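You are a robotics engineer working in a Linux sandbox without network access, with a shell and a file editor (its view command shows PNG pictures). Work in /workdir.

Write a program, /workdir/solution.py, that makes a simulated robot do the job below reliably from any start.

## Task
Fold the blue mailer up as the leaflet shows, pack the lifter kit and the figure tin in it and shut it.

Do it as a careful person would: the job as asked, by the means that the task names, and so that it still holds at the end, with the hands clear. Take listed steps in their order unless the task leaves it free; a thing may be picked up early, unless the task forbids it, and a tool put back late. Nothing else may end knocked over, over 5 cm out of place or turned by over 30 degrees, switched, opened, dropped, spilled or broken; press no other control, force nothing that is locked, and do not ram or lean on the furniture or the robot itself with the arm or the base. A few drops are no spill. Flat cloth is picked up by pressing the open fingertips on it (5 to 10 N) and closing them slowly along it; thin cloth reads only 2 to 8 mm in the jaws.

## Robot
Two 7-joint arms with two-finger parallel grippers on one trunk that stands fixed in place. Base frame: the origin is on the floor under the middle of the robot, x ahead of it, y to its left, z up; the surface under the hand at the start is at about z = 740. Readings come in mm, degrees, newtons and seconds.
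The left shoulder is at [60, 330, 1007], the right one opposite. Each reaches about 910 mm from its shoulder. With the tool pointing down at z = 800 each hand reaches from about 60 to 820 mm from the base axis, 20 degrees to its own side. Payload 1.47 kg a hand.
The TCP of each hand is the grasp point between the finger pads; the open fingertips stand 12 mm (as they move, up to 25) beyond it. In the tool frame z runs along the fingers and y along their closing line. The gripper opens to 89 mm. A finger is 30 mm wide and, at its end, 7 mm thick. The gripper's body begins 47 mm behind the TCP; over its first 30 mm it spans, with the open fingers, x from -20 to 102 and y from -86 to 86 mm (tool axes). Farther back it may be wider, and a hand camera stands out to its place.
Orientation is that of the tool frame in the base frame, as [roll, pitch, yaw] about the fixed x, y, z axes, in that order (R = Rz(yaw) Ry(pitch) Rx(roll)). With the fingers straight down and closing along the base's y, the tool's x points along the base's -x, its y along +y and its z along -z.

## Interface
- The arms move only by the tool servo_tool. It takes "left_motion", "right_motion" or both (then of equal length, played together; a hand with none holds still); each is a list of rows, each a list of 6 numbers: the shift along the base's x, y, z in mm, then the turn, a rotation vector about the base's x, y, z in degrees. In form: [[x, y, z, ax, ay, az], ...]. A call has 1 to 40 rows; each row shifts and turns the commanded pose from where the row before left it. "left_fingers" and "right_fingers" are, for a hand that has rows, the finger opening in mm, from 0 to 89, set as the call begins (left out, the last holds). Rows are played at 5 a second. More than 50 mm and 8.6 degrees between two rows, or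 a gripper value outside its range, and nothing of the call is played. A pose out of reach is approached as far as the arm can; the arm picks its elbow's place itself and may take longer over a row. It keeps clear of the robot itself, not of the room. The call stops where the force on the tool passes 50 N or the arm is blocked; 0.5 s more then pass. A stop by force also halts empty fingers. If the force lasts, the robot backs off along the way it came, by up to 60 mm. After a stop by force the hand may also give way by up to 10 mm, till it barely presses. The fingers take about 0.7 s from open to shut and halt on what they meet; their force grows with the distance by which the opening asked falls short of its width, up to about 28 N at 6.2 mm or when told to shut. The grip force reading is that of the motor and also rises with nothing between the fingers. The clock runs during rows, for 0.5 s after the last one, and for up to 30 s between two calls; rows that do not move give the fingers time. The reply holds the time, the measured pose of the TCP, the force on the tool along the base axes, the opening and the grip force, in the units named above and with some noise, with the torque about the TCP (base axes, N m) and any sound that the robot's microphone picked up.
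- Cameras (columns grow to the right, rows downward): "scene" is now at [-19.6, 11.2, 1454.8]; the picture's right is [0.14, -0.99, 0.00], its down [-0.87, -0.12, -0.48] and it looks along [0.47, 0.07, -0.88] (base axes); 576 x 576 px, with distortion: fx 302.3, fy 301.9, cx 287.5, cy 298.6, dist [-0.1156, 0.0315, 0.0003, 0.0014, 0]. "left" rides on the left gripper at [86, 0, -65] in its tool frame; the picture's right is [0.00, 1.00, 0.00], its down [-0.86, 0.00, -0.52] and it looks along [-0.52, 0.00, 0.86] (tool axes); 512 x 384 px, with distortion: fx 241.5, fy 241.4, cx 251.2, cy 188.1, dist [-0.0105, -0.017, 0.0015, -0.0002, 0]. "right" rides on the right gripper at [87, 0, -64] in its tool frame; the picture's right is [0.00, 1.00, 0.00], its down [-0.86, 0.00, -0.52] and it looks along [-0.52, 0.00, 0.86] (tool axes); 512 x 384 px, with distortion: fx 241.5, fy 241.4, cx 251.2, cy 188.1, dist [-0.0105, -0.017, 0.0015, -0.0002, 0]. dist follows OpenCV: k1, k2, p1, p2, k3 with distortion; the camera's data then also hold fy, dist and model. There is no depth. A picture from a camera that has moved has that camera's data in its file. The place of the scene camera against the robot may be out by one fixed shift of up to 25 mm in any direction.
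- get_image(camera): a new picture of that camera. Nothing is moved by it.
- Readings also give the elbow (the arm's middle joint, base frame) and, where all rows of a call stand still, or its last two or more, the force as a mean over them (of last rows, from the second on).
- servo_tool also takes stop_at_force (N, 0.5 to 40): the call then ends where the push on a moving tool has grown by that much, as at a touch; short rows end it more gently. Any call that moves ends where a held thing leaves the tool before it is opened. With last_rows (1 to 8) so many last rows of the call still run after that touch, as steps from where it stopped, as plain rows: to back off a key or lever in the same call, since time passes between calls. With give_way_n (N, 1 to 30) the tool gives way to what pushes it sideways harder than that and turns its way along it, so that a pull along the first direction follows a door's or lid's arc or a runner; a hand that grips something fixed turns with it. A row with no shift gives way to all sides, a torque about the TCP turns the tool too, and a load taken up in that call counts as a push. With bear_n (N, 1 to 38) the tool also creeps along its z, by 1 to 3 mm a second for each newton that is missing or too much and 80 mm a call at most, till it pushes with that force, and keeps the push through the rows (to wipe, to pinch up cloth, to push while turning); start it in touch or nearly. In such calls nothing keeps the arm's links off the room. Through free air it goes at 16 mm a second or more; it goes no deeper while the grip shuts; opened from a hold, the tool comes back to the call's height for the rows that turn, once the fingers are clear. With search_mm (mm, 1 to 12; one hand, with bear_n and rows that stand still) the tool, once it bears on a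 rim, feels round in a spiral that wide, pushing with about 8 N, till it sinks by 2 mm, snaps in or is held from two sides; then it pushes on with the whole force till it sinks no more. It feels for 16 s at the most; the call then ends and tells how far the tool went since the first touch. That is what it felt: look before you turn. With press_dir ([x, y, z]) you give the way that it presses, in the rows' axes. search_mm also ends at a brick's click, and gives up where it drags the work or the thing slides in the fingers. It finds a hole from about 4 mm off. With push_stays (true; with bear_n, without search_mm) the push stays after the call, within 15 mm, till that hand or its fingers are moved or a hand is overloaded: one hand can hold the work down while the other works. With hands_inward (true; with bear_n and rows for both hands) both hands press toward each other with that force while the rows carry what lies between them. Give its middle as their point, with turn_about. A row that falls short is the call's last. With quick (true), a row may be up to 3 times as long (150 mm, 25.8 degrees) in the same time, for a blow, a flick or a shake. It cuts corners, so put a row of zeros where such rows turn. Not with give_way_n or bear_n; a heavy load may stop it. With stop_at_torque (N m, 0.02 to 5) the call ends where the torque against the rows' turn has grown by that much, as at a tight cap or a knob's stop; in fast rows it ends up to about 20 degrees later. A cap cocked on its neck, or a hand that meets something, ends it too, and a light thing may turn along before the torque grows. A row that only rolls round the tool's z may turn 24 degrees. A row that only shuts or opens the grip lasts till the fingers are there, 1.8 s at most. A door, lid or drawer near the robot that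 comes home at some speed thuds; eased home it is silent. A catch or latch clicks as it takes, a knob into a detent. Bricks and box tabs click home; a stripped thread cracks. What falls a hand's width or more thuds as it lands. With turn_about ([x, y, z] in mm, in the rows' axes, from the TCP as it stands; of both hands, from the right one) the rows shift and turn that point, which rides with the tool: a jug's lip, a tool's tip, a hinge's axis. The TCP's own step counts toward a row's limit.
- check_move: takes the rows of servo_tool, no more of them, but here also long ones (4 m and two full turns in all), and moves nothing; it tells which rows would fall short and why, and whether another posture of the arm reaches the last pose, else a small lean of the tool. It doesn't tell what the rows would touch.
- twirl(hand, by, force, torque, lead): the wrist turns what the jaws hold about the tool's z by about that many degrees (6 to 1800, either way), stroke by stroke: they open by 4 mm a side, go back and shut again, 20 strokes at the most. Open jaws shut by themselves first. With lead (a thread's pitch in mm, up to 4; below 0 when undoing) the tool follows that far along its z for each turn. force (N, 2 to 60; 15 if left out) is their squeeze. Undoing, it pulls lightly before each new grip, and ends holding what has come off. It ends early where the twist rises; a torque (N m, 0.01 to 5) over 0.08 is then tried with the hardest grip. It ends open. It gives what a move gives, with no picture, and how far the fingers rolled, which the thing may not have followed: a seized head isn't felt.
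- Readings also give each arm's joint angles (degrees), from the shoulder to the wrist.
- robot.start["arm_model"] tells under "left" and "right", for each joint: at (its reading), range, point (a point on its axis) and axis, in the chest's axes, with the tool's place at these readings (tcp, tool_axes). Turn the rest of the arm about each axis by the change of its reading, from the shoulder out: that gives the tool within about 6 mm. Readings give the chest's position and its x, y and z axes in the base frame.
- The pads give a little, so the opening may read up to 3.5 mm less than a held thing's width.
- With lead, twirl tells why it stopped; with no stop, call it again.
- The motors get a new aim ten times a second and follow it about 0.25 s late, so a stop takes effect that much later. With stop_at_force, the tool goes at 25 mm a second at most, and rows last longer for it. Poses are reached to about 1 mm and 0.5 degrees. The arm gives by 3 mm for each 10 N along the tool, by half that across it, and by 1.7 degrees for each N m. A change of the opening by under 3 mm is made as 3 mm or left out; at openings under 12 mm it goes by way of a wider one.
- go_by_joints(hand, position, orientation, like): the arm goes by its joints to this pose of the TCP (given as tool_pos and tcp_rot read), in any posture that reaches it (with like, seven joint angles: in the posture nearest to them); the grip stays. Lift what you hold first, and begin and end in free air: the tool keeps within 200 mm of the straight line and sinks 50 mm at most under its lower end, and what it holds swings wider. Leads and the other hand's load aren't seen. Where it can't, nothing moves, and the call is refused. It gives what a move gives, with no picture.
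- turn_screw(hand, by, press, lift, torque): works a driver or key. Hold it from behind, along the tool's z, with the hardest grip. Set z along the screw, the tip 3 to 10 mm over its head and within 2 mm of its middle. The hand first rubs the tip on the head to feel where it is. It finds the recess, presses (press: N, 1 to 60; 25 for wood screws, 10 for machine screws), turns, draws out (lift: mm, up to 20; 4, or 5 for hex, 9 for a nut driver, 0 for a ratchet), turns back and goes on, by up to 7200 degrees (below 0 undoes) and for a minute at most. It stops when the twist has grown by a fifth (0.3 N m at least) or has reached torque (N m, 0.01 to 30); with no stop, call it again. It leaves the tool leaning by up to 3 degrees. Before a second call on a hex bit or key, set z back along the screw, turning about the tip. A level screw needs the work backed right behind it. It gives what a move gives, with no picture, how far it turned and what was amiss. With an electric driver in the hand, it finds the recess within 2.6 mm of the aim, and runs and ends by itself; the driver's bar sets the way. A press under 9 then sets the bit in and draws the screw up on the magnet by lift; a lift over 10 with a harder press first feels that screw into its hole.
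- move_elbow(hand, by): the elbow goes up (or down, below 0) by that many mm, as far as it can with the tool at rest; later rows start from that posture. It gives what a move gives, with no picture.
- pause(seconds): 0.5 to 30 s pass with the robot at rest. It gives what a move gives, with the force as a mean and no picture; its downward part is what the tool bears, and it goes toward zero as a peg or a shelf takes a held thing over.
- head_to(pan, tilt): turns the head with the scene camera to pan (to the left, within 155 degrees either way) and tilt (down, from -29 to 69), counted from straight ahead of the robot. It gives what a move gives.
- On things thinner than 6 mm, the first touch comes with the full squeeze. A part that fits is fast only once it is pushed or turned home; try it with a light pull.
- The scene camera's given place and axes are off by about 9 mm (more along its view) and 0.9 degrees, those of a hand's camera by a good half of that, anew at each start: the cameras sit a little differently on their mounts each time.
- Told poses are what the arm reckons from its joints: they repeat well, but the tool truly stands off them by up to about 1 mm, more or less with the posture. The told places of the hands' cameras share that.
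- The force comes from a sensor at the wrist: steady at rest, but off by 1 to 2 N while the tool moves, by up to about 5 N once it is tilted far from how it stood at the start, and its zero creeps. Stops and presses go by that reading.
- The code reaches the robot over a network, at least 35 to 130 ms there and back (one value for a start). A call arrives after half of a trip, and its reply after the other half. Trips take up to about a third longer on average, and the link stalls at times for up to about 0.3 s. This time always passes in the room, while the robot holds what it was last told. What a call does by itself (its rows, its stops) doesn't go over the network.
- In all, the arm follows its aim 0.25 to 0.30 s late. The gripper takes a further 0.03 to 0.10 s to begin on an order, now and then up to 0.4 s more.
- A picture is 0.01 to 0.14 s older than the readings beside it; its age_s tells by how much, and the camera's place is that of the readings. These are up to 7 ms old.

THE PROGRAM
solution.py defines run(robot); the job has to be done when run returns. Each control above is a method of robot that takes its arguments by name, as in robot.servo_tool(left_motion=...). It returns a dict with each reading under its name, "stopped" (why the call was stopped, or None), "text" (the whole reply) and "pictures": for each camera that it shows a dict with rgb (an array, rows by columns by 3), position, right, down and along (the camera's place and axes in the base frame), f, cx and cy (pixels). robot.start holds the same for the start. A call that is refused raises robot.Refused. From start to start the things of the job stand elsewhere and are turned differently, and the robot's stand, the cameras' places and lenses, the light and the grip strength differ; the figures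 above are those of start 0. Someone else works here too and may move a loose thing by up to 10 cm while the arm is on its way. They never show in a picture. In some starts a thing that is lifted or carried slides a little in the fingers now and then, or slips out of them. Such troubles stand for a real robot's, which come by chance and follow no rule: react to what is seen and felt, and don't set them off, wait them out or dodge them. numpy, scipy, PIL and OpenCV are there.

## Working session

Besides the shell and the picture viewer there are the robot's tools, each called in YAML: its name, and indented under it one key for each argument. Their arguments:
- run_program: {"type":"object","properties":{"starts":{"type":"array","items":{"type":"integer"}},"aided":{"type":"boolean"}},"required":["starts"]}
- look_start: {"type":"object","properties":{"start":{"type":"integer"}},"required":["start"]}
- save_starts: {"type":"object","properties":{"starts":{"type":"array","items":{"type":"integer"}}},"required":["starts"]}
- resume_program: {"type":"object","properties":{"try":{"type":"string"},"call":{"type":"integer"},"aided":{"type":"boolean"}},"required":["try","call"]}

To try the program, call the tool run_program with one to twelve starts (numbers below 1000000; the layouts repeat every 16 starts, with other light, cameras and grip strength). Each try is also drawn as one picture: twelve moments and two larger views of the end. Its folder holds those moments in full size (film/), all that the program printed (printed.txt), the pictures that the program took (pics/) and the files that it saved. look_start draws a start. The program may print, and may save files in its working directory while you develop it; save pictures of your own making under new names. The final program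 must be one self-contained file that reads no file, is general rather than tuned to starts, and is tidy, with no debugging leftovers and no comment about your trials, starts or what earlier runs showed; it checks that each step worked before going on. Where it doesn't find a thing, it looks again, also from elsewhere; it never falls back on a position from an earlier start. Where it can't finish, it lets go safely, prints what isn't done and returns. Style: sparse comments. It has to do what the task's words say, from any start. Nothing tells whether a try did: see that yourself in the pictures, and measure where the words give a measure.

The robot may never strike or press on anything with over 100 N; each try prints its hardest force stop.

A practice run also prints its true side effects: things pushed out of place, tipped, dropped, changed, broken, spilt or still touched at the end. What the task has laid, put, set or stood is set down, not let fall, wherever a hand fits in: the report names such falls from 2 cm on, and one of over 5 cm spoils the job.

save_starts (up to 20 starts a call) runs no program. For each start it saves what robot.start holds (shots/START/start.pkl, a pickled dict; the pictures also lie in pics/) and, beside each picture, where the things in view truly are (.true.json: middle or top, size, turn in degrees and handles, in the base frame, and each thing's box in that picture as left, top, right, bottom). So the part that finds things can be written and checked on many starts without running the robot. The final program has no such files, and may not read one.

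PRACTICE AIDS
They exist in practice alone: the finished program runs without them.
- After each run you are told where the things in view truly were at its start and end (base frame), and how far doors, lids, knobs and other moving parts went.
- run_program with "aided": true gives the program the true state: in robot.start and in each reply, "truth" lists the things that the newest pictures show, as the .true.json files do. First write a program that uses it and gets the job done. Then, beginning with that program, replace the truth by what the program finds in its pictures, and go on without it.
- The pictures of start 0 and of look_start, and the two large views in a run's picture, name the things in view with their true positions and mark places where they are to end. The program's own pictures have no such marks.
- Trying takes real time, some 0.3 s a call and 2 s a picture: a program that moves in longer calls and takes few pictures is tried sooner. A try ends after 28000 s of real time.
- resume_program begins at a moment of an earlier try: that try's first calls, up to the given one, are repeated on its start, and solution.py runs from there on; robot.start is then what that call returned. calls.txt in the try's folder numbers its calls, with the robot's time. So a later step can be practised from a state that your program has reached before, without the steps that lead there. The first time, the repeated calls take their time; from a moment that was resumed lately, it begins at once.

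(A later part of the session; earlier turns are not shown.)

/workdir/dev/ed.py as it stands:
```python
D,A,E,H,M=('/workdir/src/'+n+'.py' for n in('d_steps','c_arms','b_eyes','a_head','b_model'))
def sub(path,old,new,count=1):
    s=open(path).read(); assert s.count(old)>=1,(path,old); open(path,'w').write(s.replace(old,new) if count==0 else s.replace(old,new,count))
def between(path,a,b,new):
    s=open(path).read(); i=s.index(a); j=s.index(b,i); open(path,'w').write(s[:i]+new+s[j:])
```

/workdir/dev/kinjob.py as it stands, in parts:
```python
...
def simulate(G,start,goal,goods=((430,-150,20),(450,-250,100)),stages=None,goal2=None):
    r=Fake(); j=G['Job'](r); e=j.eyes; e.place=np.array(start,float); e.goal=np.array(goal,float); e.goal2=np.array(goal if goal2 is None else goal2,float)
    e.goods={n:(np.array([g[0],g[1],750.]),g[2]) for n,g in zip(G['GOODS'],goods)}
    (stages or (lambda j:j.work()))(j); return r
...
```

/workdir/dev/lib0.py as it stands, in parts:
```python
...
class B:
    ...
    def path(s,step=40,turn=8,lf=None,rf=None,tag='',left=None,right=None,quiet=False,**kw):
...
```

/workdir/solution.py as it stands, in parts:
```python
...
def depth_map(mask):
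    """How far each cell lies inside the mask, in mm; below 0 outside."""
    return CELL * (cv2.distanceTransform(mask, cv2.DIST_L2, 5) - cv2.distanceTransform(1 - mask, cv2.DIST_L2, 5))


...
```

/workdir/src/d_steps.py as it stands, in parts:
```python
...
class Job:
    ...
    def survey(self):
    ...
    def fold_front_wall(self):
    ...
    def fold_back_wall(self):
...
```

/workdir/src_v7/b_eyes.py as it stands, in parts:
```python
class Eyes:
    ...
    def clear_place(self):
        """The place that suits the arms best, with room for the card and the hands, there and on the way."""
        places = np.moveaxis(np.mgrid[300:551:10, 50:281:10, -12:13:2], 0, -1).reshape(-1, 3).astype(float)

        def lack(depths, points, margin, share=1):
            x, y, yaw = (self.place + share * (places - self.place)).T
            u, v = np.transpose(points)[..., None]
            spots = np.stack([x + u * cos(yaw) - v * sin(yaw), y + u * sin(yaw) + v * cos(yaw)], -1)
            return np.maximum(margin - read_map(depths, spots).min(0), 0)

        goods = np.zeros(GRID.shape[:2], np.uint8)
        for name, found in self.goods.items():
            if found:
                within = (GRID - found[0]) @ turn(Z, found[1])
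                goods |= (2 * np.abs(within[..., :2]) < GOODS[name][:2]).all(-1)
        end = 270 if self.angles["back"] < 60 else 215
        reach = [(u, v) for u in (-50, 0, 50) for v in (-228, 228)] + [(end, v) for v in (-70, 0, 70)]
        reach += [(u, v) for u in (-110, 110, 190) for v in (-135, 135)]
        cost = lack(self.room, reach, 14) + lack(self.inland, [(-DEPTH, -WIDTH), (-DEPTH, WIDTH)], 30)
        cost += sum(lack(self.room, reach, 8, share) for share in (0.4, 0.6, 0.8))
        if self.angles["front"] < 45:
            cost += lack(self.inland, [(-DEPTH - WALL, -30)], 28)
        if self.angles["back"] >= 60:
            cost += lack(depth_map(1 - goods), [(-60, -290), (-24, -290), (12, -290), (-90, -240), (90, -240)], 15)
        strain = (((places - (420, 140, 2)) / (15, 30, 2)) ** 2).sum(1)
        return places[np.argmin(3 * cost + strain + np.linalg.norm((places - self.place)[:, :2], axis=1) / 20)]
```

```bash
cd /workdir; export OMP_NUM_THREADS=1; cat dev/kinjob.py | head -120; grep -h 'PLACE' runs/06[0-6]*/printed.txt | awk -F'->' '{print $2}' | sort | uniq -c | sort -k3,3n -k4,4n
```

```text
import sys; sys.path.insert(0,'/workdir/dev')
from fake import *
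def make(over={}):
    G={}
    src=''.join(open(f'/workdir/src/{n}.py').read()+'\n' for n in('a_head',))+'\n'*(0)
    exec(src,G); exec(open('/workdir/src/b_model.py').read(),G); exec(open('/workdir/src/c_arms.py').read(),G); exec(compile(open('/workdir/src/d_steps.py').read(),'d','exec'),G); G.update(over)
    G['GOODS']={"lifter kit": (100, 52, 19), "figure tin": (70, 44, 17)}
    class Eyes:
        def __init__(s,r):
            s.angles=dict.fromkeys(G['cut_out'](),0); s.n=0; s.fixed=set()
        def frame(s): return np.array([*s.place[:2],740.]),G['turn'](G['Z'],s.place[2])
        def find_blank(s): pass
        def collect(s,c): pass
        def map_table(s): pass
        def calibrate(s): return True
        def track(s,h):
            if h==('floor','front'): s.angles['floor']=6
            if 'back' in h and 75<s.angles['back']<85: s.angles['back']=77
            return True
        def clear_place(s): return s.goal if s.angles['back']<60 else s.goal2
        def find_good(s,name,cams,foot=10):
            if foot!=10: s.goods[name]=(np.r_[s.place[:2],740+foot],s.place[2]+90)
            return True
    G['Eyes']=Eyes
    A=G['Arms']; A.holds_card=lambda s,side:True
    def touch(s,side,depth,force=2): s.nudge(side,0,0,-depth/2); return True
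    A.touch=touch; g=A.grip
    A.grip=lambda s,side,w:g(s,side,w)+4
    A.opening=lambda s,side:{'roll_side':9,'put_in':s.reply['right_gripper_width']+4}.get(sys._getframe(1).f_code.co_name,s.reply[G['HAND'][side]+'_gripper_width'])
    ti=G['Job'].tuck_in; G['Job'].tuck_in=lambda s:(ti(s),60)[1]
    c=[0]
    def force(s,side):
        f=sys._getframe(1); return np.array([0 if 'slack' not in f.f_locals else -5,0,0])
    A.force=force
    return G
def simulate(G,start,goal,goods=((430,-150,20),(450,-250,100)),stages=None,goal2=None):
    r=Fake(); j=G['Job'](r); e=j.eyes; e.place=np.array(start,float); e.goal=np.array(goal,float); e.goal2=np.array(goal if goal2 is None else goal2,float)
    e.goods={n:(np.array([g[0],g[1],750.]),g[2]) for n,g in zip(G['GOODS'],goods)}
    (stages or (lambda j:j.work()))(j); return r
def troubles(r):
    out={}
    for w,h,err,q,sw,gap,jump,el,P in r.log:
        t=[]
        if err>3: t.append('SHORT')
        if q[3]<38: t.append('stretch')
        if sw<8 and 'survey' not in w: t.append('swivel')
        if gap<165: t.append('gap')
        if jump>32: t.append('jump')
        t+= [f'j{i+1}' for i in range(7) if min(q[i]-LO[i],HI[i]-q[i])<1]
        if t: out.setdefault(h[0]+' '+w,set()).update(t)
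    return out
if __name__=='__main__':
    import time; G=make()
    for p in eval(sys.argv[1]):
        t=time.time(); r=simulate(G,p,p); print(p,r.rows,round(time.time()-t,1))
        for k,v in troubles(r).items(): print('   ',k,*sorted(v))
      1  [370. 100.   2.]
      1  [400. 120.   2.]
      2  [390. 120.   2.]
      1  [370. 130.   2.]
      2  [410. 130.   2.]
      2  [420. 130.   2.]
     10  [360. 130.   2.]
      1  [360. 140.   2.]
      1  [390. 140.   2.]
      1  [420. 140.   2.]
      9  [410. 140.   2.]
      1  [360. 150.   2.]
      3  [410. 150.   2.]
      5  [420. 150.   2.]
      1  [340. 160.   2.]
      1  [420. 160.   2.]
      1  [430. 160.   2.]
      4  [470. 160.   2.]
      7  [400. 160.   2.]
      1  [370. 170.   0.]
      5  [350. 170.   2.]
      3  [470. 170.   6.]
      1  [410. 190.   0.]
      1  [400. 190.   2.]
      1  [410. 200.   0.]
      2  [420. 200.   2.]
      4  [410. 200.   2.]
      1  [370. 210.   2.]
      1  [420. 210.   4.]
      1  [410. 220.   2.]
      1  [410. 230.   0.]
      3  [420. 230.   2.]
```

```bash
cd /workdir; export OMP_NUM_THREADS=1; cat > dev/k19.py <<'E'
import sys; sys.path.insert(0,'/workdir/dev'); sys.argv=['','A']
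from k2 import *
def one(p):
    import traceback
    try:
        r=simulate(G,p,p,stages=lambda j:(j.survey(),j.fold_front_wall(),j.fold_back_wall()))
        L=[l for l in r.log if 'survey' not in l[0] and 'park' not in l[0]]
        m=max(L,key=lambda l:l[2])
        return f'{m[2]:.0f}{m[1][0]}{m[0].split("<")[0].split(":")[-1] if m[2]>3 else ""}'
    except Exception as e:
        return 'X'+str([f.lineno for f in traceback.extract_tb(e.__traceback__) if f.filename=='d'][-1])
ys=[260,240,220,200,180,150,110,70]
with Pool(2) as P:
    for yaw in (-4,2,8):
        print('yaw',yaw,ys)
        for x in (490,470,450,430,410,390,370,350,330):
            print(x,' '.join(f'{c:8s}' for c in P.map(one,[(x,y,yaw) for y in ys])))
E
time python3 dev/k19.py; sed -n '278,284p' src/d_steps.py
```

```text
yaw -4 [260, 240, 220, 200, 180, 150, 110, 70]
490 X280     X280     X280     X280     X283     0r       1l       15l305  
470 X280     X280     X283     X283     0l       0r       0r       0r      
450 X280     X283     0r       0r       0l       0r       0r       0r      
430 4r280    0r       0r       0r       0l       0r       0r       0r      
410 0r       0l       0l       0l       0r       0l       0r       0r      
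390 0r       0l       0l       0l       0l       0l       0l       0r      
370 0r       0l       0l       0r       0r       0l       0r       0l      
350 0l       0l       0l       0l       0l       0r       0r       0l      
330 0l       0l       0l       0l       0l       0l       0r       0r      
yaw 2 [260, 240, 220, 200, 180, 150, 110, 70]
490 X280     X280     X280     X280     X280     X280     0r       0r      
470 X280     X280     X280     X280     X283     X283     0r       0r      
450 X280     X280     X280     X283     0r       0r       0r       0r      
430 X280     X280     4r280    0l       0r       0r       0r       0r      
410 X283     0r       0l       0r       0l       0r       0r       0r      
390 0r       0r       0l       0l       0r       0l       0l       0r      
370 0l       0r       0r       0r       0r       0r       0r       0l      
350 0r       0r       0r       0r       0r       0r       0r       0l      
330 0l       0l       0r       0l       0r       0r       0l       0r      
yaw 8 [260, 240, 220, 200, 180, 150, 110, 70]
490 X280     X280     X280     X280     X280     X280     X280     6r280   
470 X280     X280     X280     X280     X280     X280     5r280    0l      
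450 X280     X280     X280     X280     X280     8r280    0r       0r      
430 X280     X280     X280     X280     6r280    0r       0r       0r      
410 X280     X280     13r280   0r       0l       0r       0r       0r      
390 X280     X283     0l       0r       0r       0r       0r       0r      
370 X283     0r       0r       0r       0r       0r       0l       0r      
350 0l       0l       0r       0l       0r       0r       0l       0r      
330 0r       0l       0l       0r       0l       0r       0r       0r      
        self.confirm("back")
        over = 147 + 2 * self.attempt
        arms.move(RIGHT, [front_grip(a, np.interp(a, [138, 147], [0, 4]))
                          for a in np.r_[sweep(90, 138, 4), sweep(138, over, 2)]])
        arms.wait(4 + 3 * self.attempt)
        arms.move(RIGHT, [front_grip(a) for a in sweep(over, 87, 6)])
        self.let_go(RIGHT, 40)
real	0m48.894s
user	1m34.387s
sys	0m0.103s
```

```bash
cd /workdir; export OMP_NUM_THREADS=1; python3 - <<'E'
import sys; sys.path.insert(0,'dev')
from ed import *
sub(E,'''        if self.angles["back"] >= 60:
            cost += lack(depth_map(1 - goods)''','''        elif self.angles["back"] < 60:
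            # The right arm has to reach across to bend the front wall over.
            cost += np.maximum(places @ (1, 0.55, 4) - 548, 0)
        else:
            cost += lack(depth_map(1 - goods)''')
E
grep -n -A10 'if self.angles\["front"\] < 45' src/b_eyes.py; ./build.sh; cp -r src src_v8; wc -l solution.py; python3 -m pyflakes solution.py 2>&1 | head; awk 'length>120' solution.py | wc -l; grep -nE 'truth|pickle|open\(|Spy' solution.py; python3 -c "import solution"
```

```text
237:        if self.angles["front"] < 45:
238-            cost += lack(self.inland, [(-DEPTH - WALL, -30)], 28)
239-        elif self.angles["back"] < 60:
240-            # The right arm has to reach across to bend the front wall over.
241-            cost += np.maximum(places @ (1, 0.55, 4) - 548, 0)
242-        else:
243-            cost += lack(depth_map(1 - goods), [(-60, -290), (-24, -290), (12, -290), (-90, -240), (90, -240)], 15)
244-        strain = (((places - (420, 140, 2)) / (15, 30, 2)) ** 2).sum(1)
245-        return places[np.argmin(3 * cost + strain + np.linalg.norm((places - self.place)[:, :2], axis=1) / 20)]
246-
247-
1274 solution.py
python3.13: No module named pyflakes
0
```

run_program:
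  starts: [400,401,402,403,404,405,406,407]
  aided: false

```text
start 400: the program ran to its end; ended at 662 s after 404 calls; force stops 0; side effects: none; picture: runs/067_start400/film.png
truly, at the start (base frame, mm): blue mailer middle [329.0, 153.0, 741.0], turned -63.0 degrees; lifter kit middle [471.0, -110.0, 759.0], turned -58.0 degrees; blue mailer inside top [333.0, 155.0, 743.0], turned -63.0 degrees; figure tin middle [384.0, -159.0, 758.0], turned -65.0 degrees; swap goods board middle [428.0, -134.0, 745.0], turned -61.0 degrees; blue mailer right inner wall middle [414.0, -15.0, 741.0], turned to -0.0 degrees (shut 90.0, open 0.0); blue mailer back wall middle [404.0, 191.0, 741.0], turned to -0.0 degrees (shut 90.0, open 0.0); blue mailer lid middle [476.0, 228.0, 741.0], turned to -0.0 degrees (shut 90.0, open 0.0); blue mailer left back ear middle [354.0, 286.0, 741.0], turned to 0.0 degrees (shut 90.0, open 0.0); blue mailer right wall top middle [399.0, 15.0, 741.0], turned to -0.0 degrees (shut 90.0, open 0.0); blue mailer left lid wing middle [431.0, 317.0, 741.0], turned to 0.0 degrees (shut 90.0, open 0.0); blue mailer left outer wall middle [275.0, 261.0, 741.0], turned to -0.0 degrees (shut 90.0, open 0.0); blue mailer right back ear middle [451.0, 94.0, 741.0], turned to 0.0 degrees (shut 90.0, open 0.0); blue mailer right outer wall middle [383.0, 46.0, 741.0], turned to -0.0 degrees (shut 90.0, open 0.0); blue mailer tuck flap middle [546.0, 263.0, 741.0], turned to -0.0 degrees (shut 90.0, open 0.0); blue mailer right lid wing middle [521.0, 138.0, 741.0], turned to 0.0 degrees (shut 90.0, open 0.0)
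truly, at the end (base frame, mm): blue mailer right wall top middle [402.0, 125.0, 804.0], turned to 91.5 degrees (shut 90.0, open 0.0); blue mailer left wall top middle [402.0, 295.0, 804.0], turned to 90.7 degrees (shut 90.0, open 0.0); blue mailer right outer wall middle [402.0, 122.0, 773.0], turned to 89.6 degrees (shut 90.0, open 0.0); blue mailer right lid wing middle [404.0, 134.0, 779.0], turned to 90.8 degrees (shut 90.0, open 0.0); blue mailer left outer wall middle [402.0, 299.0, 773.0], turned to 89.6 degrees (shut 90.0, open 0.0); blue mailer left lid wing middle [404.0, 287.0, 779.0], turned to 89.9 degrees (shut 90.0, open 0.0); blue mailer right inner wall middle [402.0, 129.0, 774.0], turned to 87.9 degrees (shut 90.0, open 0.0); blue mailer left inner wall middle [402.0, 292.0, 774.0], turned to 88.6 degrees (shut 90.0, open 0.0); blue mailer lid middle [403.0, 210.0, 802.0], turned to 91.4 degrees (shut 90.0, open 0.0); swap goods board middle [428.0, -134.0, 745.0], turned -61.0 degrees; blue mailer front wall middle [350.0, 210.0, 773.0], turned to 89.3 degrees (shut 90.0, open 0.0); blue mailer back wall middle [453.0, 210.0, 773.0], turned to 91.1 degrees (shut 90.0, open 0.0); mailer leaflet middle [749.0, 142.0, 873.0], turned -105.0 degrees
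truly, parts that move: blue mailer right inner wall turns from 90 (shut) to 0 (open) degrees: -0 at the start, -0 to 109.2 on the way, 87.9 at the end; blue mailer back wall turns from 90 (shut) to 0 (open) degrees: -0 at the start, -0 to 142.5 on the way, 91.1 at the end; blue mailer lid turns from 90 (shut) to 0 (open) degrees: -0 at the start, -101.7 to 91.5 on the way, 91.4 at the end; blue mailer left back ear turns from 90 (shut) to 0 (open) degrees: 0 at the start, -13.2 to 155 on the way, 89.4 at the end; blue mailer right wall top turns from 90 (shut) to 0 (open) degrees: -0 at the start, -0 to 99.2 on the way, 91.5 at the end; blue mailer left lid wing turns from 90 (shut) to 0 (open) degrees: 0 at the start, 0 to 157.9 on the way, 89.9 at the end; blue mailer left outer wall turns from 90 (shut) to 0 (open) degrees: -0 at the start, -0 to 90.2 on the way, 89.6 at the end; blue mailer right back ear turns from 90 (shut) to 0 (open) degrees: 0 at the start, -13.2 to 153.8 on the way, 89.4 at the end

start 401: the program ran to its end; ended at 696 s after 423 calls; force stops 0; side effects: none; picture: runs/067_start401/film.png
truly, at the start (base frame, mm): blue mailer middle [334.0, 108.0, 741.0], turned -118.0 degrees; lifter kit middle [430.0, -341.0, 759.0], turned -107.0 degrees; blue mailer inside top [338.0, 106.0, 743.0], turned -118.0 degrees; figure tin middle [336.0, -307.0, 758.0], turned -114.0 degrees; blue mailer left lid wing middle [526.0, 118.0, 741.0], turned to 0.0 degrees (shut 90.0, open 0.0); blue mailer lid middle [479.0, 30.0, 741.0], turned to -0.0 degrees (shut 90.0, open 0.0); blue mailer left back ear middle [457.0, 164.0, 741.0], turned to 0.0 degrees (shut 90.0, open 0.0); blue mailer tuck flap middle [547.0, -7.0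, 741.0], turned to -0.0 degrees (shut 90.0, open 0.0); blue mailer back wall middle [407.0, 68.0, 741.0], turned to -0.0 degrees (shut 90.0, open 0.0); blue mailer right lid wing middle [431.0, -58.0, 741.0], turned to 0.0 degrees (shut 90.0, open 0.0); blue mailer left outer wall middle [391.0, 213.0, 741.0], turned to -0.0 degrees (shut 90.0, open 0.0); blue mailer left wall top middle [408.0, 244.0, 741.0], turned to -0.0 degrees (shut 90.0, open 0.0); blue mailer right back ear middle [355.0, -26.0, 741.0], turned to 0.0 degrees (shut 90.0, open 0.0); swap goods board middle [383.0, -324.0, 745.0], turned -110.0 degrees; mailer leaflet middle [755.0, -56.0, 873.0], turned -83.0 degrees; blue mailer left inner wall middle [424.0, 274.0, 741.0], turned to -0.0 degrees (shut 90.0, open 0.0)
truly, at the end (base frame, mm): blue mailer right wall top middle [408.0, 53.0, 804.0], turned to 91.2 degrees (shut 90.0, open 0.0); blue mailer left wall top middle [403.0, 223.0, 804.0], turned to 92.1 degrees (shut 90.0, open 0.0); blue mailer right lid wing middle [409.0, 61.0, 780.0], turned to 89.3 degrees (shut 90.0, open 0.0); blue mailer left lid wing middle [404.0, 215.0, 780.0], turned to 90.3 degrees (shut 90.0, open 0.0); blue mailer right outer wall middle [408.0, 49.0, 773.0], turned to 89.6 degrees (shut 90.0, open 0.0); blue mailer left outer wall middle [403.0, 226.0, 773.0], turned to 89.6 degrees (shut 90.0, open 0.0); blue mailer right inner wall middle [408.0, 56.0, 774.0], turned to 88.1 degrees (shut 90.0, open 0.0); blue mailer left inner wall middle [403.0, 219.0, 774.0], turned to 87.2 degrees (shut 90.0, open 0.0); blue mailer lid middle [406.0, 138.0, 803.0], turned to 91.0 degrees (shut 90.0, open 0.0); blue mailer front wall middle [354.0, 136.0,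 773.0], turned to 89.2 degrees (shut 90.0, open 0.0); blue mailer back wall middle [456.0, 139.0, 773.0], turned to 91.1 degrees (shut 90.0, open 0.0); swap goods board middle [383.0, -324.0, 745.0], turned -110.0 degrees; mailer leaflet middle [757.0, -56.0, 873.0], turned -84.0 degrees
truly, parts that move: blue mailer left lid wing turns from 90 (shut) to 0 (open) degrees: 0 at the start, 0 to 158.4 on the way, 90.3 at the end; blue mailer lid turns from 90 (shut) to 0 (open) degrees: -0 at the start, -101.2 to 91.5 on the way, 91 at the end; blue mailer left back ear turns from 90 (shut) to 0 (open) degrees: 0 at the start, -14.4 to 155.4 on the way, 89.4 at the end; blue mailer tuck flap turns from 90 (shut) to 0 (open) degrees: -0 at the start, -0.5 to 134.6 on the way, 88.6 at the end; blue mailer back wall turns from 90 (shut) to 0 (open) degrees: -0 at the start, -0 to 143.1 on the way, 91.1 at the end; blue mailer right lid wing turns from 90 (shut) to 0 (open) degrees: 0 at the start, 0 to 156.6 on the way, 89.3 at the end; blue mailer left outer wall turns from 90 (shut) to 0 (open) degrees: -0 at the start, -0 to 90.4 on the way, 89.6 at the end; blue mailer left wall top turns from 90 (shut) to 0 (open) degrees: -0 at the start, -0 to 97.8 on the way, 92.1 at the end

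start 402: the program ran to its end; ended at 722 s after 432 calls; force stops 0; side effects: none; picture: runs/067_start402/film.png
truly, at the start (base frame, mm): blue mailer middle [335.0, 181.0, 741.0], turned -106.0 degrees; lifter kit middle [397.0, -107.0, 759.0], turned -2.0 degrees; blue mailer inside top [339.0, 179.0, 743.0], turned -106.0 degrees; figure tin middle [389.0, -207.0, 758.0], turned -9.0 degrees; swap goods board middle [393.0, -157.0, 745.0], turned -5.0 degrees; blue mailer left back ear middle [443.0, 261.0, 741.0], turned to 0.0 degrees (shut 90.0, open 0.0); blue mailer left lid wing middle [521.0, 231.0, 741.0], turned to 0.0 degrees (shut 90.0, open 0.0); blue mailer back wall middle [415.0, 157.0, 741.0], turned to -0.0 degrees (shut 90.0, open 0.0); blue mailer left outer wall middle [368.0, 296.0, 741.0], turned to -0.0 degrees (shut 90.0, open 0.0); blue mailer lid middle [493.0, 135.0, 741.0], turned to -0.0 degrees (shut 90.0, open 0.0); blue mailer left wall top middle [378.0, 329.0, 741.0], turned to -0.0 degrees (shut 90.0, open 0.0); blue mailer left inner wall middle [388.0, 362.0, 741.0], turned to -0.0 degrees (shut 90.0, open 0.0); blue mailer tuck flap middle [568.0, 113.0, 741.0], turned to -0.0 degrees (shut 90.0, open 0.0); blue mailer right lid wing middle [465.0, 39.0, 741.0], turned to 0.0 degrees (shut 90.0, open 0.0); blue mailer left front ear middle [287.0, 306.0, 741.0], turned to -0.0 degrees (shut 90.0, open 0.0); blue mailer right back ear middle [383.0, 55.0, 741.0], turned to 0.0 degrees (shut 90.0, open 0.0)
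truly, at the end (base frame, mm): blue mailer left wall top middle [420.0, 314.0, 804.0], turned to 92.2 degrees (shut 90.0, open 0.0); blue mailer right wall top middle [426.0, 143.0, 805.0], turned to 87.4 degrees (shut 90.0, open 0.0); blue mailer left lid wing middle [422.0, 306.0, 779.0], turned to 89.0 degrees (shut 90.0, open 0.0); blue mailer left outer wall middle [420.0, 317.0, 773.0], turned to 89.6 degrees (shut 90.0, open 0.0); blue mailer right outer wall middle [426.0, 140.0, 773.0], turned to 89.6 degrees (shut 90.0, open 0.0); blue mailer right lid wing middle [427.0, 152.0, 779.0], turned to 91.3 degrees (shut 90.0, open 0.0); blue mailer left inner wall middle [420.0, 310.0, 774.0], turned to 87.1 degrees (shut 90.0, open 0.0); blue mailer right inner wall middle [426.0, 147.0, 774.0], turned to 91.9 degrees (shut 90.0, open 0.0); blue mailer lid middle [423.0, 229.0, 802.0], turned to 91.4 degrees (shut 90.0, open 0.0); blue mailer front wall middle [371.0, 227.0, 773.0], turned to 89.3 degrees (shut 90.0, open 0.0); blue mailer back wall middle [474.0, 230.0, 773.0], turned to 91.1 degrees (shut 90.0, open 0.0); swap goods board middle [393.0, -157.0, 745.0], turned -5.0 degrees
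truly, parts that move: blue mailer left back ear turns from 90 (shut) to 0 (open) degrees: 0 at the start, -15.2 to 152.8 on the way, 89.4 at the end; blue mailer left lid wing turns from 90 (shut) to 0 (open) degrees: 0 at the start, 0 to 155.8 on the way, 89 at the end; blue mailer back wall turns from 90 (shut) to 0 (open) degrees: -0 at the start, -0 to 143.4 on the way, 91.1 at the end; blue mailer left outer wall turns from 90 (shut) to 0 (open) degrees: -0 at the start, -0 to 90.4 on the way, 89.6 at the end; blue mailer lid turns from 90 (shut) to 0 (open) degrees: -0 at the start, -101.4 to 91.5 on the way, 91.4 at the end; blue mailer left wall top turns from 90 (shut) to 0 (open) degrees: -0 at the start, -0 to 96.9 on the way, 92.2 at the end; blue mailer left inner wall turns from 90 (shut) to 0 (open) degrees: -0 at the start, -0 to 109.3 on the way, 87.1 at the end; blue mailer tuck flap turns from 90 (shut) to 0 (open) degrees: -0 at the start, -1 to 134.4 on the way, 88.2 at the end
Trouble: the mailer is not to be seen

start 403: the program ran to its end; ended at 679 s after 403 calls; force stops 0; side effects: none; picture: runs/067_start403/film.png
truly, at the start (base frame, mm): blue mailer middle [330.0, 93.0, 741.0], turned -83.0 degrees; lifter kit middle [479.0, -245.0, 759.0], turned -9.0 degrees; blue mailer inside top [334.0, 94.0, 743.0], turned -83.0 degrees; figure tin middle [459.0, -343.0, 758.0], turned -16.0 degrees; blue mailer back wall middle [413.0, 103.0, 741.0], turned to -0.0 degrees (shut 90.0, open 0.0); blue mailer lid middle [494.0, 112.0, 741.0], turned to -0.0 degrees (shut 90.0, open 0.0); swap goods board middle [469.0, -294.0, 745.0], turned -12.0 degrees; blue mailer right lid wing middle [505.0, 13.0, 741.0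], turned to 0.0 degrees (shut 90.0, open 0.0); blue mailer right back ear middle [424.0, -4.0, 741.0], turned to 0.0 degrees (shut 90.0, open 0.0); blue mailer tuck flap middle [571.0, 121.0, 741.0], turned to -0.0 degrees (shut 90.0, open 0.0); blue mailer left lid wing middle [482.0, 212.0, 741.0], turned to 0.0 degrees (shut 90.0, open 0.0); blue mailer left back ear middle [399.0, 210.0, 741.0], turned to 0.0 degrees (shut 90.0, open 0.0); blue mailer right outer wall middle [344.0, -26.0, 741.0], turned to -0.0 degrees (shut 90.0, open 0.0); blue mailer right wall top middle [348.0, -61.0, 741.0], turned to -0.0 degrees (shut 90.0, open 0.0); blue mailer left outer wall middle [316.0, 212.0, 741.0], turned to -0.0 degrees (shut 90.0, open 0.0); blue mailer right inner wall middle [352.0, -94.0, 741.0], turned to -0.0 degrees (shut 90.0, open 0.0)
truly, at the end (base frame, mm): blue mailer left wall top middle [405.0, 215.0, 804.0], turned to 91.1 degrees (shut 90.0, open 0.0); blue mailer right wall top middle [416.0, 45.0, 805.0], turned to 89.6 degrees (shut 90.0, open 0.0); blue mailer left lid wing middle [407.0, 208.0, 779.0], turned to 89.0 degrees (shut 90.0, open 0.0); blue mailer left outer wall middle [405.0, 219.0, 773.0], turned to 89.6 degrees (shut 90.0, open 0.0); blue mailer right outer wall middle [416.0, 42.0, 773.0], turned to 89.6 degrees (shut 90.0, open 0.0); blue mailer right lid wing middle [417.0, 54.0, 779.0], turned to 90.0 degrees (shut 90.0, open 0.0); blue mailer left inner wall middle [406.0, 212.0, 774.0], turned to 88.3 degrees (shut 90.0, open 0.0); blue mailer right inner wall middle [416.0, 49.0, 774.0], turned to 89.7 degrees (shut 90.0, open 0.0); blue mailer lid middle [411.0, 130.0, 802.0], turned to 91.3 degrees (shut 90.0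, open 0.0); blue mailer front wall middle [359.0, 127.0, 773.0], turned to 89.2 degrees (shut 90.0, open 0.0); blue mailer back wall middle [462.0, 134.0, 773.0], turned to 91.2 degrees (shut 90.0, open 0.0); swap goods board middle [469.0, -294.0, 745.0], turned -12.0 degrees; mailer leaflet middle [748.0, 30.0, 873.0], turned -91.0 degrees
truly, parts that move: blue mailer back wall turns from 90 (shut) to 0 (open) degrees: -0 at the start, -0 to 143.5 on the way, 91.2 at the end; blue mailer lid turns from 90 (shut) to 0 (open) degrees: -0 at the start, -101 to 91.5 on the way, 91.3 at the end; blue mailer right lid wing turns from 90 (shut) to 0 (open) degrees: 0 at the start, 0 to 157.6 on the way, 90 at the end; blue mailer right back ear turns from 90 (shut) to 0 (open) degrees: 0 at the start, -15.7 to 153.2 on the way, 89.4 at the end; blue mailer tuck flap turns from 90 (shut) to 0 (open) degrees: -0 at the start, -0.6 to 134.1 on the way, 88.3 at the end; blue mailer left lid wing turns from 90 (shut) to 0 (open) degrees: 0 at the start, 0 to 155 on the way, 89 at the end; blue mailer left back ear turns from 90 (shut) to 0 (open) degrees: 0 at the start, -15.7 to 157.5 on the way, 89.4 at the end; blue mailer right outer wall turns from 90 (shut) to 0 (open) degrees: -0 at the start, -0 to 90.4 on the way, 89.6 at the end

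start 404: the program ran to its end; ended at 691 s after 404 calls; force stops 0; side effects: none; picture: runs/067_start404/film.png
truly, at the start (base frame, mm): blue mailer middle [303.0, 73.0, 741.0], turned -87.0 degrees; lifter kit middle [379.0, -351.0, 759.0], turned 169.0 degrees; blue mailer inside top [307.0, 74.0, 743.0], turned -87.0 degrees; figure tin middle [402.0, -254.0, 758.0], turned 162.0 degrees; swap goods board middle [391.0, -302.0, 745.0], turned 166.0 degrees; blue mailer back wall middle [386.0, 78.0, 741.0], turned to -0.0 degrees (shut 90.0, open 0.0); blue mailer lid middle [468.0, 83.0, 741.0], turned to -0.0 degrees (shut 90.0, open 0.0); blue mailer left back ear middle [379.0, 185.0, 741.0], turned to 0.0 degrees (shut 90.0, open 0.0); blue mailer left lid wing middle [462.0, 183.0, 741.0], turned to 0.0 degrees (shut 90.0, open 0.0); blue mailer right back ear middle [391.0, -29.0, 741.0], turned to 0.0 degrees (shut 90.0, open 0.0); blue mailer left outer wall middle [297.0, 193.0, 741.0], turned to -0.0 degrees (shut 90.0, open 0.0); blue mailer right inner wall middle [314.0, -115.0, 741.0], turned to -0.0 degrees (shut 90.0, open 0.0); blue mailer right lid wing middle [473.0, -17.0, 741.0], turned to 0.0 degrees (shut 90.0, open 0.0); blue mailer left wall top middle [295.0, 228.0, 741.0], turned to -0.0 degrees (shut 90.0, open 0.0); blue mailer right outer wall middle [310.0, -46.0, 741.0], turned to -0.0 degrees (shut 90.0, open 0.0); blue mailer front wall middle [221.0, 69.0, 741.0], turned to 0.0 degrees (shut 90.0, open 0.0)
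truly, at the end (base frame, mm): blue mailer left wall top middle [407.0, 234.0, 804.0], turned to 92.0 degrees (shut 90.0, open 0.0); blue mailer right wall top middle [411.0, 64.0, 805.0], turned to 89.5 degrees (shut 90.0, open 0.0); blue mailer left lid wing middle [408.0, 226.0, 779.0], turned to 89.6 degrees (shut 90.0, open 0.0); blue mailer right lid wing middle [412.0, 72.0, 779.0], turned to 89.0 degrees (shut 90.0, open 0.0); blue mailer left outer wall middle [407.0, 237.0, 773.0], turned to 89.6 degrees (shut 90.0, open 0.0); blue mailer right outer wall middle [411.0, 60.0, 773.0], turned to 89.6 degrees (shut 90.0, open 0.0); blue mailer right inner wall middle [411.0, 68.0, 774.0], turned to 89.9 degrees (shut 90.0, open 0.0); blue mailer left inner wall middle [407.0, 230.0, 774.0], turned to 87.3 degrees (shut 90.0, open 0.0); blue mailer lid middle [409.0, 149.0, 802.0], turned to 91.3 degrees (shut 90.0, open 0.0); blue mailer front wall middle [357.0, 148.0, 773.0], turned to 89.3 degrees (shut 90.0, open 0.0); blue mailer tuck flap middle [360.0, 148.0, 772.0], turned to 88.3 degrees (shut 90.0, open 0.0); blue mailer back wall middle [460.0, 150.0, 773.0], turned to 91.1 degrees (shut 90.0, open 0.0); swap goods board middle [391.0, -302.0, 745.0], turned 166.0 degrees; mailer leaflet middle [779.0, 95.0, 873.0], turned -107.0 degrees
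truly, parts that move: blue mailer back wall turns from 90 (shut) to 0 (open) degrees: -0 at the start, -0 to 143.7 on the way, 91.1 at the end; blue mailer lid turns from 90 (shut) to 0 (open) degrees: -0 at the start, -100.9 to 91.5 on the way, 91.3 at the end; blue mailer left back ear turns from 90 (shut) to 0 (open) degrees: 0 at the start, -16.2 to 157 on the way, 89.4 at the end; blue mailer left lid wing turns from 90 (shut) to 0 (open) degrees: 0 at the start, 0 to 156.9 on the way, 89.6 at the end; blue mailer right back ear turns from 90 (shut) to 0 (open) degrees: 0 at the start, -16.2 to 153.1 on the way, 89.4 at the end; blue mailer left outer wall turns from 90 (shut) to 0 (open) degrees: -0 at the start, -0 to 90.4 on the way, 89.6 at the end; blue mailer right inner wall turns from 90 (shut) to 0 (open) degrees: -0 at the start, -0 to 109 on the way, 89.9 at the end; blue mailer right lid wing turns from 90 (shut) to 0 (open) degrees: 0 at the start, 0 to 154.6 on the way, 89 at the end

start 405: the program ran to its end; ended at 694 s after 419 calls; force stops 0; side effects: none; picture: runs/067_start405/film.png
truly, at the start (base frame, mm): blue mailer middle [508.0, 207.0, 741.0], turned -109.0 degrees; lifter kit middle [552.0, -245.0, 759.0], turned -133.0 degrees; blue mailer inside top [512.0, 206.0, 743.0], turned -109.0 degrees; figure tin middle [482.0, -173.0, 758.0], turned -140.0 degrees; swap goods board middle [517.0, -209.0, 745.0], turned -136.0 degrees; blue mailer front wall middle [430.0, 234.0, 741.0], turned to 0.0 degrees (shut 90.0, open 0.0); blue mailer right front ear middle [396.0, 132.0, 741.0], turned to -0.0 degrees (shut 90.0, open 0.0); blue mailer left front ear middle [466.0, 336.0, 741.0], turned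 to -0.0 degrees (shut 90.0, open 0.0); blue mailer right outer wall middle [469.0, 94.0, 741.0], turned to -0.0 degrees (shut 90.0, open 0.0); blue mailer right inner wall middle [446.0, 29.0, 741.0], turned to -0.0 degrees (shut 90.0, open 0.0); blue mailer right wall top middle [458.0, 61.0, 741.0], turned to -0.0 degrees (shut 90.0, open 0.0); blue mailer left outer wall middle [547.0, 321.0, 741.0], turned to -0.0 degrees (shut 90.0, open 0.0); blue mailer back wall middle [587.0, 180.0, 741.0], turned to -0.0 degrees (shut 90.0, open 0.0); blue mailer right back ear middle [550.0, 79.0, 741.0], turned to 0.0 degrees (shut 90.0, open 0.0); blue mailer left wall top middle [558.0, 354.0, 741.0], turned to -0.0 degrees (shut 90.0, open 0.0); blue mailer left back ear middle [620.0, 283.0, 741.0], turned to 0.0 degrees (shut 90.0, open 0.0)
truly, at the end (base frame, mm): blue mailer left wall top middle [427.0, 245.0, 804.0], turned to 92.7 degrees (shut 90.0, open 0.0); blue mailer right wall top middle [431.0, 74.0, 805.0], turned to 86.3 degrees (shut 90.0, open 0.0); blue mailer left lid wing middle [429.0, 237.0, 779.0], turned to 90.0 degrees (shut 90.0, open 0.0); blue mailer left outer wall middle [427.0, 248.0, 773.0], turned to 89.6 degrees (shut 90.0, open 0.0); blue mailer right outer wall middle [431.0, 71.0, 773.0], turned to 89.6 degrees (shut 90.0, open 0.0); blue mailer right lid wing middle [433.0, 83.0, 779.0], turned to 90.9 degrees (shut 90.0, open 0.0); blue mailer right inner wall middle [431.0, 78.0, 774.0], turned to 93.1 degrees (shut 90.0, open 0.0); blue mailer left inner wall middle [427.0, 241.0, 774.0], turned to 86.6 degrees (shut 90.0, open 0.0); blue mailer lid middle [430.0, 160.0, 802.0], turned to 91.3 degrees (shut 90.0, open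 0.0); blue mailer front wall middle [377.0, 158.0, 773.0], turned to 89.3 degrees (shut 90.0, open 0.0); blue mailer back wall middle [480.0, 161.0, 773.0], turned to 91.1 degrees (shut 90.0, open 0.0); swap goods board middle [517.0, -209.0, 745.0], turned -136.0 degrees
truly, parts that move: blue mailer front wall turns from 90 (shut) to 0 (open) degrees: 0 at the start, -20.1 to 146.2 on the way, 89.3 at the end; blue mailer right front ear turns from 90 (shut) to 0 (open) degrees: -0 at the start, -21.9 to 154 on the way, 89.4 at the end; blue mailer left front ear turns from 90 (shut) to 0 (open) degrees: -0 at the start, -21.9 to 153.7 on the way, 90 at the end; blue mailer right outer wall turns from 90 (shut) to 0 (open) degrees: -0 at the start, -0 to 90.4 on the way, 89.6 at the end; blue mailer right inner wall turns from 90 (shut) to 0 (open) degrees: -0 at the start, -0 to 108.9 on the way, 93.1 at the end; blue mailer right wall top turns from 90 (shut) to 0 (open) degrees: -0 at the start, -0 to 99.1 on the way, 86.3 at the end; blue mailer left outer wall turns from 90 (shut) to 0 (open) degrees: -0 at the start, -0 to 90.4 on the way, 89.6 at the end; blue mailer back wall turns from 90 (shut) to 0 (open) degrees: -0 at the start, -0 to 143.7 on the way, 91.1 at the end

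start 406: the program ran to its end; ended at 773 s after 451 calls; force stops 0; side effects: none; picture: runs/067_start406/film.png
truly, at the start (base frame, mm): blue mailer middle [370.0, 131.0, 741.0], turned -78.0 degrees; lifter kit middle [507.0, -256.0, 759.0], turned -118.0 degrees; blue mailer inside top [374.0, 132.0, 743.0], turned -78.0 degrees; figure tin middle [421.0, -204.0, 758.0], turned -125.0 degrees; blue mailer left lid wing middle [511.0, 262.0, 741.0], turned to 0.0 degrees (shut 90.0, open 0.0); blue mailer lid middle [531.0, 164.0, 741.0], turned to -0.0 degrees (shut 90.0, open 0.0); blue mailer left back ear middle [428.0, 253.0, 741.0], turned to 0.0 degrees (shut 90.0, open 0.0); blue mailer back wall middle [451.0, 148.0, 741.0], turned to -0.0 degrees (shut 90.0, open 0.0); swap goods board middle [464.0, -230.0, 745.0], turned -121.0 degrees; blue mailer tuck flap middle [607.0, 180.0, 741.0], turned to -0.0 degrees (shut 90.0, open 0.0); blue mailer left outer wall middle [346.0, 248.0, 741.0], turned to -0.0 degrees (shut 90.0, open 0.0); blue mailer left wall top middle [339.0, 282.0, 741.0], turned to -0.0 degrees (shut 90.0, open 0.0); blue mailer right lid wing middle [551.0, 66.0, 741.0], turned to 0.0 degrees (shut 90.0, open 0.0); blue mailer right back ear middle [472.0, 42.0, 741.0], turned to 0.0 degrees (shut 90.0, open 0.0); blue mailer left inner wall middle [332.0, 316.0, 741.0], turned to -0.0 degrees (shut 90.0, open 0.0); mailer leaflet middle [743.0, 82.0, 873.0], turned -96.0 degrees
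truly, at the end (base frame, mm): blue mailer left wall top middle [402.0, 224.0, 804.0], turned to 93.2 degrees (shut 90.0, open 0.0); blue mailer right wall top middle [413.0, 54.0, 805.0], turned to 88.2 degrees (shut 90.0, open 0.0); blue mailer left lid wing middle [404.0, 216.0, 779.0], turned to 89.6 degrees (shut 90.0, open 0.0); blue mailer left outer wall middle [402.0, 228.0, 773.0], turned to 89.6 degrees (shut 90.0, open 0.0); blue mailer left inner wall middle [402.0, 221.0, 773.0], turned to 86.1 degrees (shut 90.0, open 0.0); blue mailer right outer wall middle [413.0, 51.0, 773.0], turned to 89.6 degrees (shut 90.0, open 0.0); blue mailer right lid wing middle [414.0, 62.0, 779.0], turned to 89.1 degrees (shut 90.0, open 0.0); blue mailer right inner wall middle [413.0, 58.0, 774.0], turned to 91.1 degrees (shut 90.0, open 0.0); blue mailer lid middle [408.0, 139.0, 802.0], turned to 91.3 degrees (shut 90.0, open 0.0); blue mailer front wall middle [356.0, 136.0, 773.0], turned to 89.3 degrees (shut 90.0, open 0.0); blue mailer back wall middle [458.0, 143.0, 773.0], turned to 91.1 degrees (shut 90.0, open 0.0); swap goods board middle [464.0, -230.0, 745.0], turned -121.0 degrees; mailer leaflet middle [743.0, 82.0, 873.0], turned -96.0 degrees
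truly, parts that move: blue mailer left lid wing turns from 90 (shut) to 0 (open) degrees: 0 at the start, 0 to 157.1 on the way, 89.6 at the end; blue mailer lid turns from 90 (shut) to 0 (open) degrees: -0 at the start, -101.6 to 91.5 on the way, 91.3 at the end; blue mailer left back ear turns from 90 (shut) to 0 (open) degrees: 0 at the start, -16.9 to 152.4 on the way, 89.4 at the end; blue mailer back wall turns from 90 (shut) to 0 (open) degrees: -0 at the start, -0 to 144 on the way, 91.1 at the end; blue mailer tuck flap turns from 90 (shut) to 0 (open) degrees: -0 at the start, -1 to 134.6 on the way, 88.3 at the end; blue mailer left outer wall turns from 90 (shut) to 0 (open) degrees: -0 at the start, -0 to 90.4 on the way, 89.6 at the end; blue mailer left wall top turns from 90 (shut) to 0 (open) degrees: -0 at the start, -0 to 99 on the way, 93.2 at the end; blue mailer right lid wing turns from 90 (shut) to 0 (open) degrees: 0 at the start, 0 to 156.1 on the way, 89.1 at the end
Trouble: the front edge does not come up

start 407: the program ran to its end; ended at 711 s after 416 calls; force stops 0; side effects: none; picture: runs/067_start407/film.png
truly, at the start (base frame, mm): blue mailer middle [316.0, 176.0, 741.0], turned -95.0 degrees; lifter kit middle [426.0, -217.0, 759.0], turned 106.0 degrees; blue mailer inside top [320.0, 176.0, 743.0], turned -95.0 degrees; figure tin middle [524.0, -195.0, 758.0], turned 99.0 degrees; blue mailer left lid wing middle [489.0, 260.0, 741.0], turned to 0.0 degrees (shut 90.0, open 0.0); blue mailer lid middle [480.0, 161.0, 741.0], turned to -0.0 degrees (shut 90.0, open 0.0); blue mailer tuck flap middle [557.0, 153.0, 741.0], turned to -0.0 degrees (shut 90.0, open 0.0); blue mailer back wall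 middle [399.0, 168.0, 741.0], turned to -0.0 degrees (shut 90.0, open 0.0); blue mailer left back ear middle [408.0, 276.0, 741.0], turned to 0.0 degrees (shut 90.0, open 0.0); swap goods board middle [475.0, -206.0, 745.0], turned 103.0 degrees; mailer leaflet middle [731.0, 227.0, 873.0], turned -76.0 degrees; blue mailer right lid wing middle [470.0, 61.0, 741.0], turned to 0.0 degrees (shut 90.0, open 0.0); blue mailer left outer wall middle [328.0, 296.0, 741.0], turned to -0.0 degrees (shut 90.0, open 0.0); blue mailer right back ear middle [387.0, 62.0, 741.0], turned to 0.0 degrees (shut 90.0, open 0.0); blue mailer left wall top middle [331.0, 330.0, 741.0], turned to -0.0 degrees (shut 90.0, open 0.0); blue mailer left inner wall middle [334.0, 364.0, 741.0], turned to -0.0 degrees (shut 90.0, open 0.0)
truly, at the end (base frame, mm): blue mailer left wall top middle [409.0, 226.0, 804.0], turned to 92.5 degrees (shut 90.0, open 0.0); blue mailer right wall top middle [415.0, 56.0, 804.0], turned to 91.4 degrees (shut 90.0, open 0.0); blue mailer left lid wing middle [410.0, 218.0, 780.0], turned to 90.1 degrees (shut 90.0, open 0.0); blue mailer left outer wall middle [409.0, 230.0, 773.0], turned to 89.6 degrees (shut 90.0, open 0.0); blue mailer right outer wall middle [415.0, 53.0, 773.0], turned to 89.6 degrees (shut 90.0, open 0.0); blue mailer right lid wing middle [416.0, 65.0, 779.0], turned to 90.7 degrees (shut 90.0, open 0.0); blue mailer left inner wall middle [409.0, 223.0, 774.0], turned to 86.8 degrees (shut 90.0, open 0.0); blue mailer right inner wall middle [415.0, 60.0, 774.0], turned to 88.0 degrees (shut 90.0, open 0.0); blue mailer lid middle [412.0, 141.0, 803.0], turned to 91.1 degrees (shut 90.0, open 0.0); blue mailer front wall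 middle [360.0, 139.0, 773.0], turned to 89.2 degrees (shut 90.0, open 0.0); swap goods board middle [475.0, -206.0, 745.0], turned 103.0 degrees; blue mailer back wall middle [463.0, 143.0, 773.0], turned to 91.1 degrees (shut 90.0, open 0.0); mailer leaflet middle [731.0, 227.0, 873.0], turned -76.0 degrees
truly, parts that move: blue mailer left lid wing turns from 90 (shut) to 0 (open) degrees: 0 at the start, 0 to 158.4 on the way, 90.1 at the end; blue mailer lid turns from 90 (shut) to 0 (open) degrees: -0 at the start, -101.4 to 91.5 on the way, 91.1 at the end; blue mailer tuck flap turns from 90 (shut) to 0 (open) degrees: -0 at the start, -1.2 to 134.5 on the way, 88.5 at the end; blue mailer back wall turns from 90 (shut) to 0 (open) degrees: -0 at the start, -0 to 144 on the way, 91.1 at the end; blue mailer left back ear turns from 90 (shut) to 0 (open) degrees: 0 at the start, -16.9 to 153.3 on the way, 89.4 at the end; blue mailer right lid wing turns from 90 (shut) to 0 (open) degrees: 0 at the start, 0 to 159.1 on the way, 90.7 at the end; blue mailer left outer wall turns from 90 (shut) to 0 (open) degrees: -0 at the start, -0 to 90.4 on the way, 89.6 at the end; blue mailer right back ear turns from 90 (shut) to 0 (open) degrees: 0 at the start, -16.9 to 153.4 on the way, 89.4 at the end
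```

View /workdir/runs/067_start402/film.png

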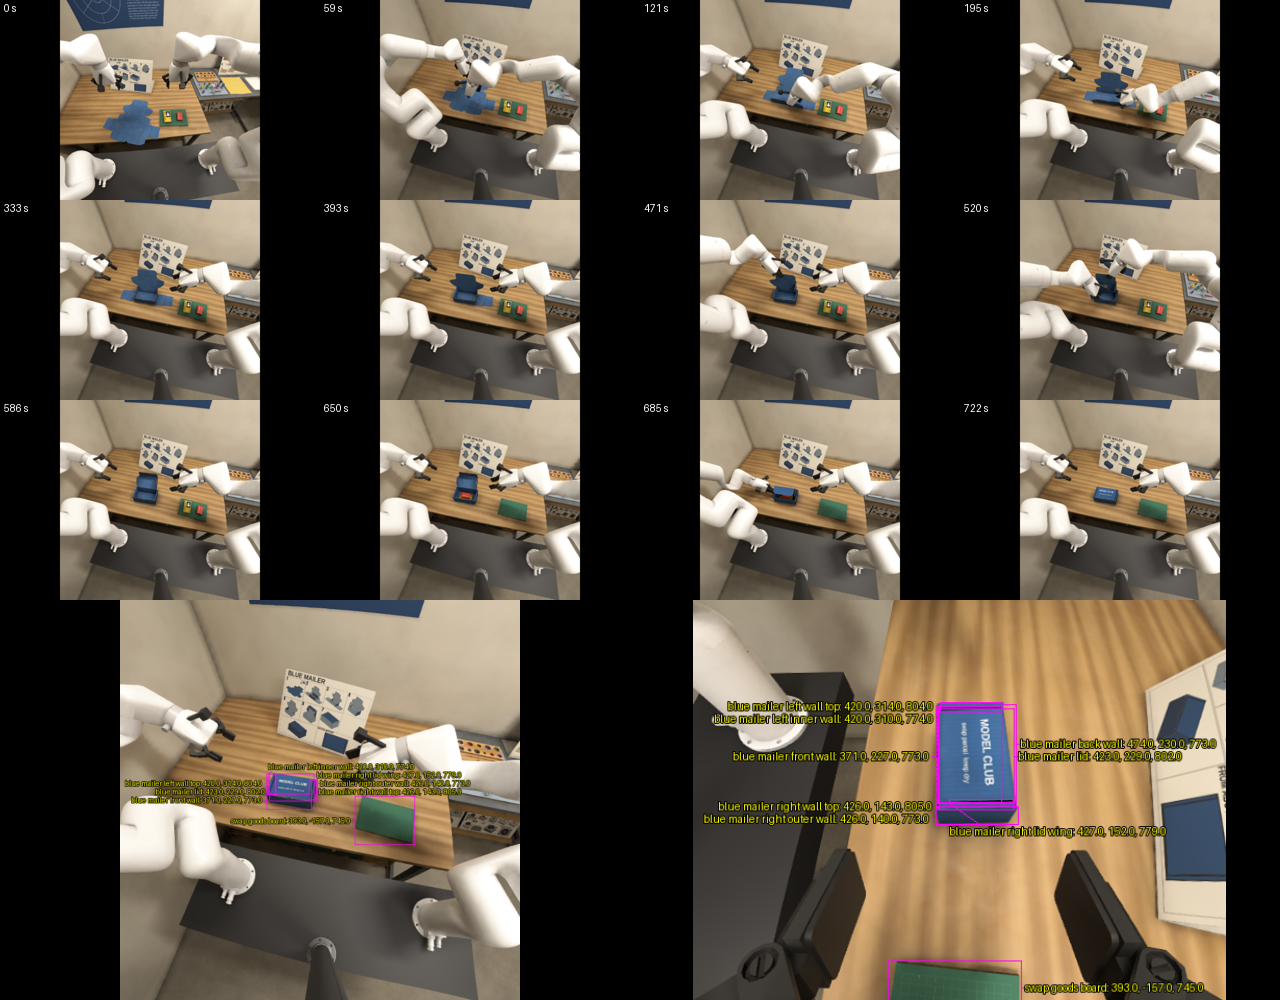

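```bash
cd /workdir; cat runs/067_start402/printed.txt; cut -c1-70 runs/067_start402/calls.txt | awk '{printf "%s | ", $0} NR%3==0{print ""}' | head -8; ls runs/067_start402/pics | wc -l; python3 - <<'E'
import re
def seq(d): 
    return [l.split() for l in open(f'runs/{d}/calls.txt')]
for d in('067_start402','067_start400'):
    S=seq(d); print(S[30]); 
    print(d,''.join({'servo_tool':'s','get_image':'i','go_by_joints':'J','pause':'p','head_to':'h','move_elbow':'e'}.get(next((w for w in re.split(r'[^a-z_]+',' '.join(l)) if w in('servo_tool','get_image','go_by_joints','pause','head_to','move_elbow')),''),'?') for l in S))
E
```

```text
Trouble: the mailer is not to be seen
1 2.4 s servo_tool | 2 6.7 s go_by_joints | 3 11.4 s go_by_joints | 
4 12.6 s head_to | 5 12.7 s get_image | 6 15.4 s servo_tool | 
7 15.4 s get_image | 8 19.4 s servo_tool | 9 19.5 s get_image | 
10 21.9 s servo_tool | 11 22.0 s get_image | 12 23.8 s go_by_joints | 
13 27.4 s servo_tool | 14 27.4 s get_image | 15 31.5 s servo_tool | 
16 31.5 s get_image | 17 34.1 s servo_tool | 18 34.1 s get_image | 
19 36.1 s go_by_joints | 20 36.2 s get_image | 21 37.5 s servo_tool | 
22 39.0 s go_by_joints | 23 41.2 s go_by_joints | 24 42.0 s servo_tool | 
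284
['31', '47.1', 's', 'get_image']
067_start402 sJJhisisisiJsisisiJisJJsiiiJJiiissssssssJJsiiiJJiiisssiiissssssssiiisssspssJssiiisiiispsssJsiiiJssssiiisspssJJsiiiJiisJssiiisssiiisiiiJssspsJssspssJsssJsiiisiiisssiiiJssspsJssspssJsssJsiiisiiisssiiiJssssssssssssssssssJssiiissJsiiisiiisssiiiJssssssssssssssssssJssiiiJssspssJsiiissJsiiisiiisssiiiJssspssJsiiisiiissJsssJsiiisJJsiiisiiisssiiissspsssJsssJsiiisisisssssssssJsiiiisisisssssssssJsiiiisssspiiisspsJsiiissssssssssssspsJssJsiii
['31', '46.5', 's', 'get_image']
067_start400 sJJhisisisiJsisisiJisJJsiiiJJiiissssssssJJsiiiJJiiisssiiissssssssiiisssspssJssiiisiiispsssJsiiiJssssiiisspssJJsiiiJiisJssiiisssiiisiiiJssspsJssspssJsssJsiiisiiisssiiiJssspsJssspssJsssJsiiisiiisssiiiJssssssssssssssssssJssiiissJsiiisiiisssiiiJssssssssssssssssssJssiiiJssspssJsiiissJsiiisiiisssiiiJssspssJsiiisiiissspsssJsssJsiiisisisssssssssJsiiiisisisssssssssJsiiiisssspiiisspsJsiiissssssssssssspsJssJsiii
```

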